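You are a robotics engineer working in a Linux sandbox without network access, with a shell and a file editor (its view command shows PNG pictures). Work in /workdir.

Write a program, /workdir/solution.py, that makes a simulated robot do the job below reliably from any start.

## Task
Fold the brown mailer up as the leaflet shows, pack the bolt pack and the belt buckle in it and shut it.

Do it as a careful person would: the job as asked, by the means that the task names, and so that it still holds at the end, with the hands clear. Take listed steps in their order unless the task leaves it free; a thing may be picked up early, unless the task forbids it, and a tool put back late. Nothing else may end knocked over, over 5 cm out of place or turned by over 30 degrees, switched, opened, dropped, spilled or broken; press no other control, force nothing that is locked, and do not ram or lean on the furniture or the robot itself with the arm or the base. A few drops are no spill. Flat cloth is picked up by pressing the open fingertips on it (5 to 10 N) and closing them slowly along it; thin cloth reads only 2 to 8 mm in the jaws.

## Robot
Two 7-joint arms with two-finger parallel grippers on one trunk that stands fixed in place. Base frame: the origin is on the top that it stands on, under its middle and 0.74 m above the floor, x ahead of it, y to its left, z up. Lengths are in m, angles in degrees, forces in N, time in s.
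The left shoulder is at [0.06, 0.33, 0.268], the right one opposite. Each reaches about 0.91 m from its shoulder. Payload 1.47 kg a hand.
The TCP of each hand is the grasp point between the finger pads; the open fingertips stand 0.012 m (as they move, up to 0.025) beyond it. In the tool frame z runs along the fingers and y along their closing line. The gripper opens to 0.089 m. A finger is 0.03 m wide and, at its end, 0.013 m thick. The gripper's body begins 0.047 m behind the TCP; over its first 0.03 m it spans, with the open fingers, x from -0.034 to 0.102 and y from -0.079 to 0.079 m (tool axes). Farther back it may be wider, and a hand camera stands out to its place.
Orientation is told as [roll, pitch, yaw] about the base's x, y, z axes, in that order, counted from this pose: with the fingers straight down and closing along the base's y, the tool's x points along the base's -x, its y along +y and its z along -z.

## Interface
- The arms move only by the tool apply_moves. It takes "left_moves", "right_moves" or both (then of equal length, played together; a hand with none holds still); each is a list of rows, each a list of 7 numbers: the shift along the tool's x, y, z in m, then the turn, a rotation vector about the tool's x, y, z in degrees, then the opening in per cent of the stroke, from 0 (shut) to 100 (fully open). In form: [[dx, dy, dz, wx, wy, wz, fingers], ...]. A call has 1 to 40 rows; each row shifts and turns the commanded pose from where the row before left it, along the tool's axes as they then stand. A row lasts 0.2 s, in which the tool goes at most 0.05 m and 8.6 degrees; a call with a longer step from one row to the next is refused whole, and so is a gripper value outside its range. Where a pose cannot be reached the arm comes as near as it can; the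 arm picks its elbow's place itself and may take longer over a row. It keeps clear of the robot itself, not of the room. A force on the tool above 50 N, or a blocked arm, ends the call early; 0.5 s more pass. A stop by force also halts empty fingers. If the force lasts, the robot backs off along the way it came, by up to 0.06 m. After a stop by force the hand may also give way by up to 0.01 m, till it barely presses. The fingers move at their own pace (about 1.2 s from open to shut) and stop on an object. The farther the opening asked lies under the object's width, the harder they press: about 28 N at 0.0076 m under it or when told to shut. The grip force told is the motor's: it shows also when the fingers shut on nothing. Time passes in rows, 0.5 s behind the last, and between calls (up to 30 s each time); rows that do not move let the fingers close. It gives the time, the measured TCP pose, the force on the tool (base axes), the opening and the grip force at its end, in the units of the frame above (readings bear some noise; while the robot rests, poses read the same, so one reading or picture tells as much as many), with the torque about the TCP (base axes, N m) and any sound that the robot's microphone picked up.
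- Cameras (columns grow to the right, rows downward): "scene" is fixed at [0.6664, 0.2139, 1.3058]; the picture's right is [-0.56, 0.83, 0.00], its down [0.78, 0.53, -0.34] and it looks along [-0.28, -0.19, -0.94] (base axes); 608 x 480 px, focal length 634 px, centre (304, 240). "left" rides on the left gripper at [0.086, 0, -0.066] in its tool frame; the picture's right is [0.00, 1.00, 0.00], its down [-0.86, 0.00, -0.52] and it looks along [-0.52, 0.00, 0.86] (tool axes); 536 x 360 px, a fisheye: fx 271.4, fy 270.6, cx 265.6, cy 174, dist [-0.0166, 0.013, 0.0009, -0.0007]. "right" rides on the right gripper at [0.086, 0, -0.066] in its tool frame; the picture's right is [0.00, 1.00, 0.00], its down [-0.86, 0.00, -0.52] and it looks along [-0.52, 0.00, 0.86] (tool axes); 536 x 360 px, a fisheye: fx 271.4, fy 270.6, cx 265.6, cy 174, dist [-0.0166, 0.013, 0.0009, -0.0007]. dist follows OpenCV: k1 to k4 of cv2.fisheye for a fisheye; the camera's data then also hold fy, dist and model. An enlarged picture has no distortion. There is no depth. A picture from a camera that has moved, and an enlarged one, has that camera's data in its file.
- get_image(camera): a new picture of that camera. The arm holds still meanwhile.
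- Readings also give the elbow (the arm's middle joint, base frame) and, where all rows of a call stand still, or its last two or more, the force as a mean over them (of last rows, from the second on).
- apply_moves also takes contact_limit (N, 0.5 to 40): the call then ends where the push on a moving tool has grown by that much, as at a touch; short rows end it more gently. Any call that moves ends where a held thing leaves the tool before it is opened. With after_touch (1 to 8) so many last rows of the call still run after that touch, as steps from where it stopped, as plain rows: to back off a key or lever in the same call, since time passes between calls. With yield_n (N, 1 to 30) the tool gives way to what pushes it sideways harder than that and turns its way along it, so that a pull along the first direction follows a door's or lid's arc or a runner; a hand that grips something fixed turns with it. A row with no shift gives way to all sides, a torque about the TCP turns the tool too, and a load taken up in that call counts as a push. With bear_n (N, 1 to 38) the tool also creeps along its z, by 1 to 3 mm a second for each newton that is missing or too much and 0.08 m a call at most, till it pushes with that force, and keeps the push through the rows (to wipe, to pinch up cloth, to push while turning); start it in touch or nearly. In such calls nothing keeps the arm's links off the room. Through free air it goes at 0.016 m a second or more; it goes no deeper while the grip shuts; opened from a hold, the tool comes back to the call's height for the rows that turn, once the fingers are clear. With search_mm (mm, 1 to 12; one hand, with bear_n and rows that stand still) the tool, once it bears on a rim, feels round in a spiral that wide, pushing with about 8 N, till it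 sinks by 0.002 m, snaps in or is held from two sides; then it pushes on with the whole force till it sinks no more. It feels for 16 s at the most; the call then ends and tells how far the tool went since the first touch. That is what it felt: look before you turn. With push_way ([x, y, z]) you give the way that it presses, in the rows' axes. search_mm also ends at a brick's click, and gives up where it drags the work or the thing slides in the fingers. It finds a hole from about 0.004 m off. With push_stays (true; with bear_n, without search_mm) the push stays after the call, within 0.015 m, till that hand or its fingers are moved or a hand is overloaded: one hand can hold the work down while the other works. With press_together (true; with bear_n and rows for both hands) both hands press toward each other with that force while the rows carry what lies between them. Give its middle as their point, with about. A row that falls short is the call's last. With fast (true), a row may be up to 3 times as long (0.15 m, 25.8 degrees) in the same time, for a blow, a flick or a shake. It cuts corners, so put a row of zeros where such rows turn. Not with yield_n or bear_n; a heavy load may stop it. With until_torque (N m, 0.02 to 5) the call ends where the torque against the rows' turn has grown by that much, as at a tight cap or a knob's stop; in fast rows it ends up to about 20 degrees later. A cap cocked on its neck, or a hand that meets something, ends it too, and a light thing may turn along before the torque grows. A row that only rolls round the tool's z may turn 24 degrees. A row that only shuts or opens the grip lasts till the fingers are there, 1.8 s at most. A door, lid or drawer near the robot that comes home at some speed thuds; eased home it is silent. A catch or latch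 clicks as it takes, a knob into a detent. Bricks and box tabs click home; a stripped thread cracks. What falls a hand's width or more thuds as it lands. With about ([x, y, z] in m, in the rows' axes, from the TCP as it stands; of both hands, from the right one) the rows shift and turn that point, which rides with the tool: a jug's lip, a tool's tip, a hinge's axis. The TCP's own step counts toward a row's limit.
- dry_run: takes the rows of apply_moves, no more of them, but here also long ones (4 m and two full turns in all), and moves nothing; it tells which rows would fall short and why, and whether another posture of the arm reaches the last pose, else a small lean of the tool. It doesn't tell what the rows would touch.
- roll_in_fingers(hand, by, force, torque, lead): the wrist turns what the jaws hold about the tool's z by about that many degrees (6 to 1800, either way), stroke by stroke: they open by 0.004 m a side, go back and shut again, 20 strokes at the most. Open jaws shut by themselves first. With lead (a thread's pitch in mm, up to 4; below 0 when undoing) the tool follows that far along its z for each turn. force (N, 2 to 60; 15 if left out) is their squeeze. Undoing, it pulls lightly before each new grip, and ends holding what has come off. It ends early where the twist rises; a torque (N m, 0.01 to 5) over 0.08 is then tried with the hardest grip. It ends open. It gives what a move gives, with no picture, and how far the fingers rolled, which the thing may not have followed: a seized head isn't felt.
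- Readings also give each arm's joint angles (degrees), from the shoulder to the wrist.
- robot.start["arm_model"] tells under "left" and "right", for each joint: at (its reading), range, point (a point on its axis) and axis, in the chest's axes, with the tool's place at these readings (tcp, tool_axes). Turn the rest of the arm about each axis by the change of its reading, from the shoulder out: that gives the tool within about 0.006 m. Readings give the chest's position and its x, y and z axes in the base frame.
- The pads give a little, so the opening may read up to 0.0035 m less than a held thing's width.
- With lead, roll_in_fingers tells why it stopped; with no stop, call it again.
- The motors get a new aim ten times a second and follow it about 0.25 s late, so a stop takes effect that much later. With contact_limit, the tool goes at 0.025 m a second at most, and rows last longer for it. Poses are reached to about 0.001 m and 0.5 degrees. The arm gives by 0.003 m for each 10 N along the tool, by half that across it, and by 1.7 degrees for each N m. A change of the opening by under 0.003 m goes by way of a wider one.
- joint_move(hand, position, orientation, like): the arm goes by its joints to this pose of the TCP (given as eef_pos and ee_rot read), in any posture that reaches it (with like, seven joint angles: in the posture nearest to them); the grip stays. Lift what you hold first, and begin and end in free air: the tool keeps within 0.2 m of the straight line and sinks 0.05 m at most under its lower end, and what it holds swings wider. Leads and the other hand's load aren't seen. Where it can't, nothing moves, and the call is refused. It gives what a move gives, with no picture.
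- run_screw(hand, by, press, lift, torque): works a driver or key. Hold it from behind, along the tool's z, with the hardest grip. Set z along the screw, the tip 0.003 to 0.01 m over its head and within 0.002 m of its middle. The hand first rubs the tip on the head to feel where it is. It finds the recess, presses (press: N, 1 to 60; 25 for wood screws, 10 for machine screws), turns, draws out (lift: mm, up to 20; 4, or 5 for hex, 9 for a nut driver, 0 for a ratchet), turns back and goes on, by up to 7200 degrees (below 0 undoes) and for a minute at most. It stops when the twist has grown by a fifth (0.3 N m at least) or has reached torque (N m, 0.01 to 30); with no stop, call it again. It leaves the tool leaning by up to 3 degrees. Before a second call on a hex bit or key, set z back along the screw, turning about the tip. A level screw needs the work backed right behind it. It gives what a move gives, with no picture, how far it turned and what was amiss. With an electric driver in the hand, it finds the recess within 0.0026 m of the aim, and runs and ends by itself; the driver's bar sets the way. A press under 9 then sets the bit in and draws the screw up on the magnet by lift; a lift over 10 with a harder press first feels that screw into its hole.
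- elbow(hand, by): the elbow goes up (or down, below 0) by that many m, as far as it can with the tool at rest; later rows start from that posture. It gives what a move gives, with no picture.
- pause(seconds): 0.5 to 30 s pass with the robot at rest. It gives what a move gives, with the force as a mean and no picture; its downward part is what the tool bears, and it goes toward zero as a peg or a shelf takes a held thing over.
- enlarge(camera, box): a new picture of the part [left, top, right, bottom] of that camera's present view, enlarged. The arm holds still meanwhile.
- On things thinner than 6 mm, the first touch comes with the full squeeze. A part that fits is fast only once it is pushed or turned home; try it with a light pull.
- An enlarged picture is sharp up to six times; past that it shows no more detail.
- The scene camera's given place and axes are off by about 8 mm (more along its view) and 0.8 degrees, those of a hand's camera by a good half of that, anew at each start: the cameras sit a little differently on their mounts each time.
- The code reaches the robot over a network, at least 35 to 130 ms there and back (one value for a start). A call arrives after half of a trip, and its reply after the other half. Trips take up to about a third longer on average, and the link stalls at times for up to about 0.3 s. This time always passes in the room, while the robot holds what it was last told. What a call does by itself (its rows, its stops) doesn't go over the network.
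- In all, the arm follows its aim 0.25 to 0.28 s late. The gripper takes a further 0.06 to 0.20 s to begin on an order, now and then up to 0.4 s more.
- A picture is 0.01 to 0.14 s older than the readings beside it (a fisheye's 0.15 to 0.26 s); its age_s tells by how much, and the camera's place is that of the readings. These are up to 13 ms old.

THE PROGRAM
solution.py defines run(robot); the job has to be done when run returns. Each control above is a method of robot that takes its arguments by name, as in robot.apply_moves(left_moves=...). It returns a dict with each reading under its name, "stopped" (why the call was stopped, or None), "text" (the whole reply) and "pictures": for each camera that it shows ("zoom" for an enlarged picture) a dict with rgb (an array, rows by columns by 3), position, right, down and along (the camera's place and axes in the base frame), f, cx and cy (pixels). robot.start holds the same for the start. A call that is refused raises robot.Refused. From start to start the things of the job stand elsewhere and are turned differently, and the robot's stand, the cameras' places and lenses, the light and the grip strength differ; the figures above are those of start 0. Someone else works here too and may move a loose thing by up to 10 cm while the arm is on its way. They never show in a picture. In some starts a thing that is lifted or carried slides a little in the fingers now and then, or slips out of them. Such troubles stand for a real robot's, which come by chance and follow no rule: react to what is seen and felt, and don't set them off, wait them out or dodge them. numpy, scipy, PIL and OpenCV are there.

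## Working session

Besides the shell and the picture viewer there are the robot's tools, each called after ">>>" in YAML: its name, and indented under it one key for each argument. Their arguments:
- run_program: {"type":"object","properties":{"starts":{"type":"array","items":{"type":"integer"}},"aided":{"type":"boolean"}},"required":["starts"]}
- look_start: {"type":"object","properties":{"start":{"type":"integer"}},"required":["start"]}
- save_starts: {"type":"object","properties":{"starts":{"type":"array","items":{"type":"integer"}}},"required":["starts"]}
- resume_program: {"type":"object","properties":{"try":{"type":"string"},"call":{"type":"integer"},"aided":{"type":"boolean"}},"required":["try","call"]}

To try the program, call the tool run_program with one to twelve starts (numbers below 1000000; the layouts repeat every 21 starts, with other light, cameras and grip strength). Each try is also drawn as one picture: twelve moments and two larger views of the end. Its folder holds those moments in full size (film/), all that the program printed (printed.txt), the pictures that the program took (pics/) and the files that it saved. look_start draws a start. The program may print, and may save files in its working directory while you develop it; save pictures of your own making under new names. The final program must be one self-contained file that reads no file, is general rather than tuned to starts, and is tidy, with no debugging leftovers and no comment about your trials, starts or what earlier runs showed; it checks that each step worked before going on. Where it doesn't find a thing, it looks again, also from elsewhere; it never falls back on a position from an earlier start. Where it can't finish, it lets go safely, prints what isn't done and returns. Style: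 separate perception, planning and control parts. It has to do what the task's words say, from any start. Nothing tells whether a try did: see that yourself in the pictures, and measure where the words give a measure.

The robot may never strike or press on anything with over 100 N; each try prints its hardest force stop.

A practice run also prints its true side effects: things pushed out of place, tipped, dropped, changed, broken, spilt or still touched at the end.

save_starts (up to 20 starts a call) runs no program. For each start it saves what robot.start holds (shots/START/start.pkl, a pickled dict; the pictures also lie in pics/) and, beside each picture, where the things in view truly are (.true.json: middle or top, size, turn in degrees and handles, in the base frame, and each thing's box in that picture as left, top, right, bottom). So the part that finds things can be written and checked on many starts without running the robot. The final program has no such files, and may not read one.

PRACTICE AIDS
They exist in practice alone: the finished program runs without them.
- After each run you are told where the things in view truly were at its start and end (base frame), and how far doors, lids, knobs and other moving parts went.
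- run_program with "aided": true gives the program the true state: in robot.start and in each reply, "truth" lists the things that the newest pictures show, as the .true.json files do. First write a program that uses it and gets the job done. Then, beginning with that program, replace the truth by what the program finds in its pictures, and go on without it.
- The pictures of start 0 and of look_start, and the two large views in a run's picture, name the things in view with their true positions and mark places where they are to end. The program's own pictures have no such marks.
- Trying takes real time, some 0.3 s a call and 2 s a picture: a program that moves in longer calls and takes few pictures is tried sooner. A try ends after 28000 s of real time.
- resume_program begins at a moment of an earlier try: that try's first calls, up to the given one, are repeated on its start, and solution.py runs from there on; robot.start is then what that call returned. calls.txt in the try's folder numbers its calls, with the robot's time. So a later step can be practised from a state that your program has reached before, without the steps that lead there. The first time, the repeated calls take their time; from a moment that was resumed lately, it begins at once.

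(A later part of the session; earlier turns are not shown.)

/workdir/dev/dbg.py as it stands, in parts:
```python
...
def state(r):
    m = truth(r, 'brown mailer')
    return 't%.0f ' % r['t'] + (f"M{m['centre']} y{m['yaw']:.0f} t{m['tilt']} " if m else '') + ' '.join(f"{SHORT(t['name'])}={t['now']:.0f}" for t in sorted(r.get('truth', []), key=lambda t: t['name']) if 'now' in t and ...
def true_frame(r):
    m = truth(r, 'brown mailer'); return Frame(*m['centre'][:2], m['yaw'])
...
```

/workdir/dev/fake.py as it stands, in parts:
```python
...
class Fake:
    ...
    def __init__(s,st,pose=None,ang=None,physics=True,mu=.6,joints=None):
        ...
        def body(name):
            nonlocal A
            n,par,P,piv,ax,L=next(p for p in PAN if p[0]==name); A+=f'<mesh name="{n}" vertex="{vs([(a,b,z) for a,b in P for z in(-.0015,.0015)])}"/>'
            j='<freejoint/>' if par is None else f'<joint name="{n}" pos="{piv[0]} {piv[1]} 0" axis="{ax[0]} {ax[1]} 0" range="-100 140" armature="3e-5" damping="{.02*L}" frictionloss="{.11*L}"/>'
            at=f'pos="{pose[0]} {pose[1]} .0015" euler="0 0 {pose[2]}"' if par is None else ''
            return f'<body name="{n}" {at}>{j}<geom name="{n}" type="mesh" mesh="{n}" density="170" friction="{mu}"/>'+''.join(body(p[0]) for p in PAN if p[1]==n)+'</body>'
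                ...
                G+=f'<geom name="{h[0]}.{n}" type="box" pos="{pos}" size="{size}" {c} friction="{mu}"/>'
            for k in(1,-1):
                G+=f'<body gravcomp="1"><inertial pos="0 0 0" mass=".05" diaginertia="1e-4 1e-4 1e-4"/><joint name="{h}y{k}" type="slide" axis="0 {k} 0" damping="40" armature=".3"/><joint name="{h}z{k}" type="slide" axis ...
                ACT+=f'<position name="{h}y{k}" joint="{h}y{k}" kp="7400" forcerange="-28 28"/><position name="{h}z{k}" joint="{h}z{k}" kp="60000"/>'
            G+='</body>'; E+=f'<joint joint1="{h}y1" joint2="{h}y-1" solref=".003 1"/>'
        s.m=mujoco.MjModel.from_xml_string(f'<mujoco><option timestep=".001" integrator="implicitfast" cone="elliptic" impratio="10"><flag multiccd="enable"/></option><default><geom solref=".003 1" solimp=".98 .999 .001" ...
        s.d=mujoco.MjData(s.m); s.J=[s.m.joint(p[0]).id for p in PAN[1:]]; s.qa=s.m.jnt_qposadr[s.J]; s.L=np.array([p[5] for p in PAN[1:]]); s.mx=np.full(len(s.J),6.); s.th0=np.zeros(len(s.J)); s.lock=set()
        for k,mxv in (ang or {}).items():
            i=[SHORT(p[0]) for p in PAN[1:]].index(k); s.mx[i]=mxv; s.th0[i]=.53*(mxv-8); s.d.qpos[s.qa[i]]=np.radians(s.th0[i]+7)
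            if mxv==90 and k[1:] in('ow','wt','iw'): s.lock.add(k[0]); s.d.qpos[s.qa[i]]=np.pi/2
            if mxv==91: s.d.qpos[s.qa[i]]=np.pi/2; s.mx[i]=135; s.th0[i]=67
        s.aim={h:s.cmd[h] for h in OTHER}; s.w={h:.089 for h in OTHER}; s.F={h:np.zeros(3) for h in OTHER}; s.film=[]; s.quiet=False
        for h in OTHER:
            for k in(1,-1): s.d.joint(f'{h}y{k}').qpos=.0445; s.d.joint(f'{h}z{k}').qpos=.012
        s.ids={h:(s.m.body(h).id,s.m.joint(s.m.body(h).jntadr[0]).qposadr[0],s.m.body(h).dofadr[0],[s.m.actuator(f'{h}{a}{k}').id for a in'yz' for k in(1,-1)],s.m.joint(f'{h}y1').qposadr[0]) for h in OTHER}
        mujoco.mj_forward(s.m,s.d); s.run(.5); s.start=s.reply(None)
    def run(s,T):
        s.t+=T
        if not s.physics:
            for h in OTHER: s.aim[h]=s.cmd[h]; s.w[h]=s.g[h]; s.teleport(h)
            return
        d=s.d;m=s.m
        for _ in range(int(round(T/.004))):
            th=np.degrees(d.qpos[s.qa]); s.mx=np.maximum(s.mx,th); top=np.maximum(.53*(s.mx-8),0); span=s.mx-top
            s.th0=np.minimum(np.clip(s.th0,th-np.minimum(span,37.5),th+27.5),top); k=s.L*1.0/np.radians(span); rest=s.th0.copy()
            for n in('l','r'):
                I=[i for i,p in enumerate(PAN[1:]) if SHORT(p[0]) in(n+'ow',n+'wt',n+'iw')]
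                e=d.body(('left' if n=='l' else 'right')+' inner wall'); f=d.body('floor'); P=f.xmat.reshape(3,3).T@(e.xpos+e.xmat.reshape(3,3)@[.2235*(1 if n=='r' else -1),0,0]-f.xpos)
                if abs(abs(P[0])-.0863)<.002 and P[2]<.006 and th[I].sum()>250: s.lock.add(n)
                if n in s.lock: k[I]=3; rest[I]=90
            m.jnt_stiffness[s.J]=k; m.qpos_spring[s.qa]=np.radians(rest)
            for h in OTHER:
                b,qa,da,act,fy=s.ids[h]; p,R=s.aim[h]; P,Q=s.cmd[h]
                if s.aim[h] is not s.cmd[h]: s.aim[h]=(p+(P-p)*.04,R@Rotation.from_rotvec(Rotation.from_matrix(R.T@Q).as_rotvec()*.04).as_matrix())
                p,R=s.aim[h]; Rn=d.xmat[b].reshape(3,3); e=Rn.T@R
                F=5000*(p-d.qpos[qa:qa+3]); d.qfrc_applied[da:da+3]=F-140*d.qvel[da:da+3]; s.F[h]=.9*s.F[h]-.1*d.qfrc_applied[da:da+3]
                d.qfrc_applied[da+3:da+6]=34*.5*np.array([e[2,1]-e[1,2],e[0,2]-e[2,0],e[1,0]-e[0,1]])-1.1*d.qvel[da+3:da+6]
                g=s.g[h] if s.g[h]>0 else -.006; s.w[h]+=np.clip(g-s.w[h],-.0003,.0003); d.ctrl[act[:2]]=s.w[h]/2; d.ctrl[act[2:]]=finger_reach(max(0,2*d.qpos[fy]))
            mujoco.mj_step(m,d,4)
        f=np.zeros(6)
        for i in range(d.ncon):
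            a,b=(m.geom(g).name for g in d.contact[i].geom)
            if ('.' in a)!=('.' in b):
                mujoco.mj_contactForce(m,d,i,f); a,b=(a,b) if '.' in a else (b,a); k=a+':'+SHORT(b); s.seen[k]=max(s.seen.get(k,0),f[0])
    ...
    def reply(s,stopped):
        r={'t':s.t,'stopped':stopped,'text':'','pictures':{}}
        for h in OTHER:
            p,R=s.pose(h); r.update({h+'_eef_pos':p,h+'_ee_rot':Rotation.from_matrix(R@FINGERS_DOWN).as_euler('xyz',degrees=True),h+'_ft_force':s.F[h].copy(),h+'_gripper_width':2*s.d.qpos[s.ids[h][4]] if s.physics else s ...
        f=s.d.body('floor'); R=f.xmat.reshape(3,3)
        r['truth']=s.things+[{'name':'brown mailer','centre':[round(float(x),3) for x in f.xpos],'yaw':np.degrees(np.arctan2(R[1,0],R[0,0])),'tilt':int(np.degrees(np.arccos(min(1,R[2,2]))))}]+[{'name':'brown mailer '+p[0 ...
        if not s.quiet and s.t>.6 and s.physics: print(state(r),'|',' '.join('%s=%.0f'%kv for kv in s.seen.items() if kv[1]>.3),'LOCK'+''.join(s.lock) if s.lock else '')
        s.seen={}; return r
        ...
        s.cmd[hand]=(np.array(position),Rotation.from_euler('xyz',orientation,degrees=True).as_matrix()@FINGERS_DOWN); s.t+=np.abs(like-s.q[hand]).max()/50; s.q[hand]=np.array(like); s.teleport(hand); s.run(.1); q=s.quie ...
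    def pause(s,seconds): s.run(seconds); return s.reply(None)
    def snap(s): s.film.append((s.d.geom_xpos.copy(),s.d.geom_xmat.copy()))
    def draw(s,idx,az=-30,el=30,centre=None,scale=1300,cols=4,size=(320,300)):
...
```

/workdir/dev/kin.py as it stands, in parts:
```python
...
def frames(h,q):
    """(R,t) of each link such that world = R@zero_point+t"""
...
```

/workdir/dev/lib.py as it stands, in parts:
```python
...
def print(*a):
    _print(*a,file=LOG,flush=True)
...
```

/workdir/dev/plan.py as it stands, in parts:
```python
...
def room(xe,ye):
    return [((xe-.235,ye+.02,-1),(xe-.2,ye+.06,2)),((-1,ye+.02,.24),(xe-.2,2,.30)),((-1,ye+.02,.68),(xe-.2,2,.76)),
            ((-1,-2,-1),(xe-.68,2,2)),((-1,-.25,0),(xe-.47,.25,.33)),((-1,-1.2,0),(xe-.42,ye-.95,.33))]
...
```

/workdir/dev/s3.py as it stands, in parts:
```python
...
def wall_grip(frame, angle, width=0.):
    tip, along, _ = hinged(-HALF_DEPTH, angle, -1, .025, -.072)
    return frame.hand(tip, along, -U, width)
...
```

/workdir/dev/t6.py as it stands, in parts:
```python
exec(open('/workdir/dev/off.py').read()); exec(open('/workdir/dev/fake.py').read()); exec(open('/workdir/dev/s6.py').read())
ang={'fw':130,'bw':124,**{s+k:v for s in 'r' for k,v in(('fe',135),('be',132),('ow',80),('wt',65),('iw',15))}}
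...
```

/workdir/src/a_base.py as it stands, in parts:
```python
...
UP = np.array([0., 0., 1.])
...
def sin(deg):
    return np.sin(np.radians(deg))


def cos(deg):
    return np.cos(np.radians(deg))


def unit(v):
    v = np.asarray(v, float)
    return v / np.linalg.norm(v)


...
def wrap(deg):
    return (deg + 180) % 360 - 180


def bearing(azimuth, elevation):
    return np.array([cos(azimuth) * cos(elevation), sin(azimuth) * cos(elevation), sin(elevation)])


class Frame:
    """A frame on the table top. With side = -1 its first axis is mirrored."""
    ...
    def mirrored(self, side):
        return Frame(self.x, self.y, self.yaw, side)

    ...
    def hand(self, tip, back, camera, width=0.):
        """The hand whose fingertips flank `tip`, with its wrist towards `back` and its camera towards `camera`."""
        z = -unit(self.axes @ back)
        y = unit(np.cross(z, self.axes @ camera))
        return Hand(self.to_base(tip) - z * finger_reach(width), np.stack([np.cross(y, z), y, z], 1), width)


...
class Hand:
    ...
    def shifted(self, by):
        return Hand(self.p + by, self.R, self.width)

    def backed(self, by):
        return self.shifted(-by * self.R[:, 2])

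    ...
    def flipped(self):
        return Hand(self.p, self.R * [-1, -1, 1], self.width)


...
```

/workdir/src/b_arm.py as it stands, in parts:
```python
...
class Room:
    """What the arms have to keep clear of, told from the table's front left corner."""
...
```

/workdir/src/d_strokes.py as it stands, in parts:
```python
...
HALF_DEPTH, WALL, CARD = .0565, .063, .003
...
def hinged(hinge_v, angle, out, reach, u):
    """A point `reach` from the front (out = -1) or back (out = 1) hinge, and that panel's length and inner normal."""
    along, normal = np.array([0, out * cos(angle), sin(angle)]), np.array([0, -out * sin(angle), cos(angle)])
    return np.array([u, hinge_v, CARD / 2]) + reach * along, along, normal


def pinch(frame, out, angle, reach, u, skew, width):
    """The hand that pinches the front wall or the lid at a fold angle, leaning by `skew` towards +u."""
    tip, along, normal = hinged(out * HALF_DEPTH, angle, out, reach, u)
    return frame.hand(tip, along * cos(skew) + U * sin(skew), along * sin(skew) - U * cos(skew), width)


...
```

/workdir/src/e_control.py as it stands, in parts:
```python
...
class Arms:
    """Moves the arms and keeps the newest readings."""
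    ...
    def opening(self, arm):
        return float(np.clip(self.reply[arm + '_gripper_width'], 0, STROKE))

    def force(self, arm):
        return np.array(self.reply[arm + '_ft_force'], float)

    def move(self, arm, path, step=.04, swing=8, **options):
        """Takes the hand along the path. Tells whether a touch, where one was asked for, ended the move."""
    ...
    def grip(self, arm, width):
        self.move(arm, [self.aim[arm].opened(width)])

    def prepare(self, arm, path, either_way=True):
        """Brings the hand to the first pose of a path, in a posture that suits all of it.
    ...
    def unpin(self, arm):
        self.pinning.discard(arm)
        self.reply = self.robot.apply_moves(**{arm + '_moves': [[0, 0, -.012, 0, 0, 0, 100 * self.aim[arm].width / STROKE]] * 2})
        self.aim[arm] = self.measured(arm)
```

```bash
cd /workdir
python - <<'E'
s=open('dev/fake.py').read()
s=s.replace('range="-100 140"','range="-100 175"').replace('frictionloss="{.11*L}"','frictionloss="{.05*L}"')
s=s.replace("s.mx[i]=mxv; s.th0[i]=.53*(mxv-8); s.d.qpos[s.qa[i]]=np.radians(s.th0[i]+7)","s.mx[i]=mxv; s.th0[i]=.6*mxv-2; s.d.qpos[s.qa[i]]=np.radians(s.th0[i]+2)")
s=s.replace("top=np.maximum(.53*(s.mx-8),0); span=s.mx-top\n","span=np.maximum(.55*s.mx,6)\n")
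s=s.replace("s.th0=np.minimum(np.clip(s.th0,th-np.minimum(span,37.5),th+27.5),top); k=s.L*1.0/np.radians(span)","s.th0=np.clip(s.th0,th-span,th+27.5); s.th0+=np.maximum(.6*th-2-s.th0,0)*.004/3; k=s.L*1.05/np.radians(span)")
s=s.replace("s.mx[i]=135; s.th0[i]=67","s.mx[i]=150; s.th0[i]=88")
s=s.replace("    def pause(s,seconds): s.run(seconds); return s.reply(None)","""    def pause(s,seconds):
        s.run(min(seconds,1)); s.t+=max(0,seconds-1); th=np.degrees(s.d.qpos[s.qa]); s.th0+=np.maximum(.6*th-2-s.th0,0)*(1-np.exp(-max(0,seconds-1)/3)); s.run(.2); return s.reply(None)""")
open('dev/fake.py','w').write(s)
E
cat > dev/s7.py <<'E'
def obstacles(room, M, walls=False, lid=None):
    room.work = [(M, ((-.145, -.07, -1), (.145, .07, .07)))] * walls + [(M, ((-.14, .05, -1), (.14, .085, .23)))] * (lid == 'up')
def play(A, parts, width, name, look=False, either=False, arm='right', step=.012):
    flat = sum([w for w in parts if not callable(w)], []); flip = A.prepare(arm, flat, either)[0] is not flat[0]; A.grip(arm, width)
    for w in parts:
        if callable(w): w(); continue
        A.move(arm, [h.flipped() for h in w] if flip else w, step=step, swing=5); trace(name, np.round(A.force(arm), 1), '%.4f' % A.opening(arm), state(A.reply), 'CLICK' if 'click' in A.reply['text'] else '')
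        if look and hasattr(A.robot, 'enlarge'): A.robot.get_image(camera=arm)
    return flip
def dwell(A, T=10):
    def f(): A.reply = A.robot.pause(seconds=T)
    return f
def frame(A, side): return true_frame(A.reply).mirrored(side)
def slide(M, goal, bulge=(0, 0), by=None):
    by = wrap(goal.yaw - M.yaw) if by is None else by
    return [Frame(M.x + (goal.x - M.x) * f + bulge[0] * sin(180 * f), M.y + (goal.y - M.y) * f + bulge[1] * sin(180 * f), M.yaw + by * f) for f in np.linspace(0, 1, 15)[1:]]
def away(A, arm):
    s = 1 if arm == 'left' else -1
    A.prepare(arm, [Frame(0, 0, 0).hand((.45, s * .36, .25), UP, U, A.aim[arm].width)])
def hold(A, M, at, back, arm='left'):
    pin = A.prepare(arm, [M.hand((*at, .003 + z), back, V, 0) for z in (.13, .005)]); A.grip(arm, 0); A.move(arm, pin); A.pin(arm, 15); trace('pin', A.force(arm))
def release(A, arm='left'):
    A.unpin(arm); A.move(arm, [A.aim[arm].backed(.09)])
def front(A):
    M = frame(A, -1); obstacles(A.room, M)
    hold(A, M, (-.06, .025), bearing(170, 65))
    def H(a, r, pitch, off=.010):
        tip, along, n = hinged(-HALF_DEPTH, a, -1, r, .062); back = unit(bearing(-90, pitch) + U * .35)
        return M.hand(tip - off * n, back, U, 0)
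    play(A, [[H(0, .09, 5, .016).shifted((0, 0, .1)), H(0, .09, 5, .016), H(0, .045, 5, .016)], [H(a, .045, 5 + a * .5) for a in range(0, 91, 15)], [H(105, .045, 55, .008), H(120, .047, 62, .006), H(135, .05, 68, .005), H(148, .05, 70, .004)], dwell(A),
             [H(120, .047, 62, .006), H(90, .045, 55), H(70, .06, 55), H(70, .12, 55)]], 0, 'front', either=True)
    release(A)
def take(A, side, frames=(), lid=None, leave=False):
    M = true_frame(A.reply); obstacles(A.room, M, True, lid); P = lambda F, a, w=0.: wall_grip(F.mirrored(side), a, w); E = frames[-1] if frames else M
    parts = [[P(M, 88, .04).backed(.07), P(M, 88, .04)], [P(M, 88)], [P(M, 90)] + [P(F, 90) for F in frames]] + leave * [[P(E, 90, .03)], [P(E, 90, .03).backed(.07)]]
    play(A, parts, .04, 'take', either=True, arm='left', step=.02)
def back(A):
    M = frame(A, 1); obstacles(A.room, M, True); hold(A, M, (0, -.005), bearing(-150, 80)); P = lambda a, w=0.: pinch(M, 1, a, .135, .108, 90, w)
    def leave(): release(A); A.move('left', [A.aim['left'].shifted(M.axes @ (-.2, 0, .06))])
    play(A, [[P(0, .03).backed(.05).shifted((0, 0, .12)), P(0, .03).backed(.05), P(0, .03)], [P(0)], [P(a) for a in range(10, 61, 10)], leave, [P(a) for a in range(70, 131, 10)], [P(140)], [P(148)], dwell(A), [P(a) for a in range(140, 89, -10)], [P(90, .04)], [P(90, .04).backed(.06)]], .03, 'back')
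def ears(A, side):
    M = frame(A, side); obstacles(A.room, M, True, 'up')
    def H(u, v, az=0, roll=0, el=33, z=.027): return M.hand((u, v, z), bearing(az, el), bearing(-90, 90 - roll))
    def E(a, out, az, e=.036, el=33):
        d, n = np.array([cos(a), -out * sin(a)]), np.array([sin(a), out * cos(a)]); return H(*(np.array([.09, out * HALF_DEPTH]) + e * d + .0105 * n), az, 0, el)
    play(A, [[H(.2, .085, z=.1), H(.19, .085, el=25), H(.13, .085, el=25)], [E(a, 1, az, el=el) for a, az, el in ((0, 0, 25), (25, 0, 25), (50, -10, 30), (75, -20, 33), (100, -25, 35), (125, -30, 38), (148, -30, 40))], dwell(A), [E(120, 1, -30, el=38), E(80, 1, -20), H(.18, .02, -10)],
             [H(.19, -.085), H(.13, -.085)], [E(a, -1, az, el=el) for a, az, el in ((0, 0, 33), (25, 0, 35), (50, 0, 40), (75, 0, 45), (100, 0, 50), (125, 0, 55), (148, 0, 55))], dwell(A), [E(120, -1, 0, el=55), E(80, -1, 0, el=45), H(.18, -.02, z=.08)]], 0, 'ear')
def roll(A, side, arm='right'):
    M = frame(A, side); obstacles(A.room, M, True, 'up')
    def H(u, z, pitch=90, w=.05): return M.hand(np.array([u, -.012, z]) - w / 2 * bearing(0, pitch + 90), bearing(0, pitch) - .25 * V * sin(pitch), -V, w)
    def S(a, pitch, w=0., r=.102): return H(*(np.array([.0933, CARD / 2]) + r * np.array([cos(a), sin(a)]) + .012 * np.array([sin(a), -cos(a)])), pitch, w)
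    play(A, [[H(.26, .1, 5, 0), H(.26, -.018, 5, 0), H(.198, -.018, 5, 0)], [S(a, 5 + a * .5) for a in range(0, 61, 10)], [S(75, 45, .05), S(90, 55, .05)], [H(.085, .098, 62), H(.07, .087, 70)], [H(.063, .072, 80)], [H(.063, .06)], [H(.064, .045)], [H(.065, .03)], [H(.072, .026, 90, .036)], [H(.078, .022, 90, .024)], [H(.083, .02, 90, .014)], [H(.09, .02, 90, 0)], [H(.09, .017, 90, 0)], [H(.075, .02, 90, .03)], [H(.075, .11, 90, .03)]], 0, 'roll', arm=arm, either=True)
def run(robot, corner=(.36, .54)):
    A = Arms(robot, Room(*corner))
    try:
        away(A, 'right'); front(A); away(A, 'right'); take(A, 1, slide(true_frame(A.reply), Frame(.29, -.06, -55), (.05, -.03)), leave=True); back(A); take(A, 1, lid='up'); ears(A, 1); roll(A, 1)
    except Trouble as e: trace(e, state(A.reply), A.force('right'), A.force('left'))
E
cat > dev/t7.py <<'E'
exec(open('/workdir/dev/off.py').read()); exec(open('/workdir/dev/fake.py').read()); exec(open('/workdir/dev/s7.py').read())
trace=lambda *a:print(*a) if a[0] in('prepare','clamp') or isinstance(a[0],Trouble) else None
k=sys.argv[1]; J={'left':[-81,-41,60,126,35,80,145],'right':[-40,-20,31,126,11,71,-14]}
pose,ang={'front':((.275,.06,72),{}),'back':((.29,-.06,-55),{'fw':148}),'ears':((.29,-.06,-55),{'fw':148,'bw':146}),'roll':((.29,-.06,-55),{'fw':148,'bw':146,'rfe':148,'rbe':148})}[k]
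F=Fake(14,pose=pose,ang=ang,mu=.7,joints=J); A=Arms(F,Room(.36,.54))
try:
    if k=='front': front(A)
    if k=='back': back(A)
    if k=='ears': take(A,1,lid='up'); ears(A,1)
    if k=='roll': take(A,1,lid='up'); roll(A,1)
except Trouble as e: print(e)
n=len(F.film); F.draw(list(range(max(0,n-12),n)),scale=1200,az=pose[2]-60,el=30,centre=(pose[0],pose[1],.06))
E
(python dev/t7.py front > /tmp/o1; python dev/t7.py back > /tmp/o2) & (python dev/t7.py ears > /tmp/o3; python dev/t7.py roll > /tmp/o4); wait; cut -c1-200 /tmp/o[1234]
```

```text
prepare left [  5. -42.  23. 166.  48.  58. -22.] 0.038 1
t6 M[0.275, 0.06, 0.002] y72 t0  |  
t7 M[0.275, 0.06, 0.002] y72 t0  |  
t9 M[0.275, 0.06, 0.002] y72 t0  | l.f-1:f=19 
prepare right [-19.  61.  38.  93.  29.  93. -48.] 0.031 1
t12 M[0.275, 0.06, 0.002] y72 t0  | l.f-1:f=19 
t15 M[0.275, 0.06, 0.002] y72 t0  | l.f-1:f=20 r.f-1:t=35 r.pad+1:t=24 
the right arm did not get through: force
prepare left [-42.  12. 105. 135. -27.  44. 117.] 0.040 1
t4 M[0.29, -0.06, 0.002] y-55 t0 fw=87 |  
t5 M[0.29, -0.06, 0.002] y-55 t0 fw=87 |  
t7 M[0.29, -0.06, 0.002] y-55 t0 fw=87 | l.f-1:f=19 l.pad+1:f=6 
  why -0.002 [ 152.  -75. -131.   72.   28.   95.  -32.] [ 119.  -76. -115.  105.   10.   87. -117.] J6min 77 J4 55-128 lim 5 fix5=0.001@21/31:s-23 table=-0.002@21/31:s-6 handtable=0.008@21/31:s4
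  why -0.007 [ 151.  -76. -129.   72.   26.   94.  -31.] [ 118.  -79. -113.  105.    7.   86. -115.] J6min 76 J4 55-128 lim 8 fix5=-0.000@21/31:s-23 table=-0.007@21/31:s-7 handtable=0.008@21/31:s4
the right arm finds no way to its work
prepare left [  23.   23.   63.  121.  141.  -46. -126.] 0.040 4
t8 M[0.29, -0.06, 0.002] y-55 t0 bw=85 fw=87 |  
t10 M[0.29, -0.06, 0.002] y-55 t0 bw=85 fw=87 |  
t11 M[0.29, -0.06, 0.002] y-55 t0 bw=83 fw=88 | l.pad+1:fw=10 l.pad-1:fw=10 
t11 M[0.29, -0.06, 0.002] y-55 t0 bw=83 fw=90 | l.pad+1:fw=16 l.pad-1:fw=18 
prepare right [ -36.   38.   39.  106.   24.   78. -134.] 0.011 1
t16 M[0.29, -0.06, 0.002] y-55 t0 bw=83 fw=90 | l.pad+1:fw=20 l.pad-1:fw=25 
t19 M[0.29, -0.06, 0.002] y-55 t0 bw=84 fw=90 | l.pad+1:fw=32 l.pad-1:fw=31 l.f+1:fw=0 l.f-1:fw=7 
t21 M[0.286, -0.059, 0.007] y-55 t3 bw=98 fw=94 low=2 l=2 rbe=47 riw=2 rlw=7 row=-6 rwt=3 | l.pad+1:fw=26 l.pad-1:fw=26 r.f-1:rbe=26 r.pad+1:rbe=13 r.cam:rlw=20 
the right arm did not get through: force
prepare left [  23.   23.   63.  121.  141.  -46. -126.] 0.040 4
t8 M[0.29, -0.06, 0.002] y-55 t0 bw=85 fw=87 rbe=87 rfe=87 |  
t10 M[0.29, -0.06, 0.002] y-55 t0 bw=85 fw=87 rbe=87 rfe=87 |  
t11 M[0.29, -0.06, 0.002] y-55 t0 bw=83 fw=88 rbe=87 rfe=87 | l.f+1:fw=13 l.pad+1:fw=9 l.f-1:fw=12 l.pad-1:fw=11 
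t11 M[0.29, -0.06, 0.002] y-55 t0 bw=83 fw=90 rbe=87 rfe=87 | l.pad+1:fw=17 l.pad-1:fw=17 
  why -0.006 [-36.  51.  19.  95.  31. 108. 121.] [-11. -44.  52. 163.  51.  44. 144.] J6min 10 J4 85-165 lim 16 handtable=-0.006@6/30:s7 self=0.017@25/30:s-8 other=-0.006@18/30:s3
  why -0.006 [-37.  51.  21.  95.  31. 108. 121.] [-13. -45.  53. 162.  52.  45. 143.] J6min 11 J4 85-165 lim 16 handtable=-0.006@6/30:s7 self=0.013@25/30:s-8 other=-0.006@18/30:s3
the right arm finds no way to its work
```

```bash
cd /workdir; ls; ls src dev; wc -l src/* dev/*.py
```

```text
dev
pics
runs
shots
solution.py
src
start0
dev:
carve.py
dbg.py
e1.py
e2.py
e3.py
e4.py
e5.py
e6.py
e7.py
e8.py
edge.py
fake.py
kin.py
last.sh
lib.py
map.py
mk.sh
mont.py
off.py
plan.py
rect.py
s1.py
s2.py
s3.py
s4.py
s5.py
s6.py
s7.py
t1.py
t2.py
t3.py
t4.py
t5.py
t6.py
t7.py

src:
a_base.py
b_arm.py
d_strokes.py
e_control.py
   103 src/a_base.py
   192 src/b_arm.py
    42 src/d_strokes.py
    85 src/e_control.py
    37 dev/carve.py
    22 dev/dbg.py
    23 dev/e1.py
    25 dev/e2.py
    24 dev/e3.py
    20 dev/e4.py
    34 dev/e5.py
     4 dev/e6.py
     5 dev/e7.py
    13 dev/e8.py
    11 dev/edge.py
   144 dev/fake.py
    55 dev/kin.py
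   110 dev/lib.py
    15 dev/map.py
    13 dev/mont.py
    31 dev/off.py
    96 dev/plan.py
    11 dev/rect.py
    69 dev/s1.py
    91 dev/s2.py
    40 dev/s3.py
    27 dev/s4.py
    52 dev/s5.py
    35 dev/s6.py
    57 dev/s7.py
    25 dev/t1.py
     5 dev/t2.py
    19 dev/t3.py
     9 dev/t4.py
     8 dev/t5.py
     8 dev/t6.py
    12 dev/t7.py
  1572 total
```

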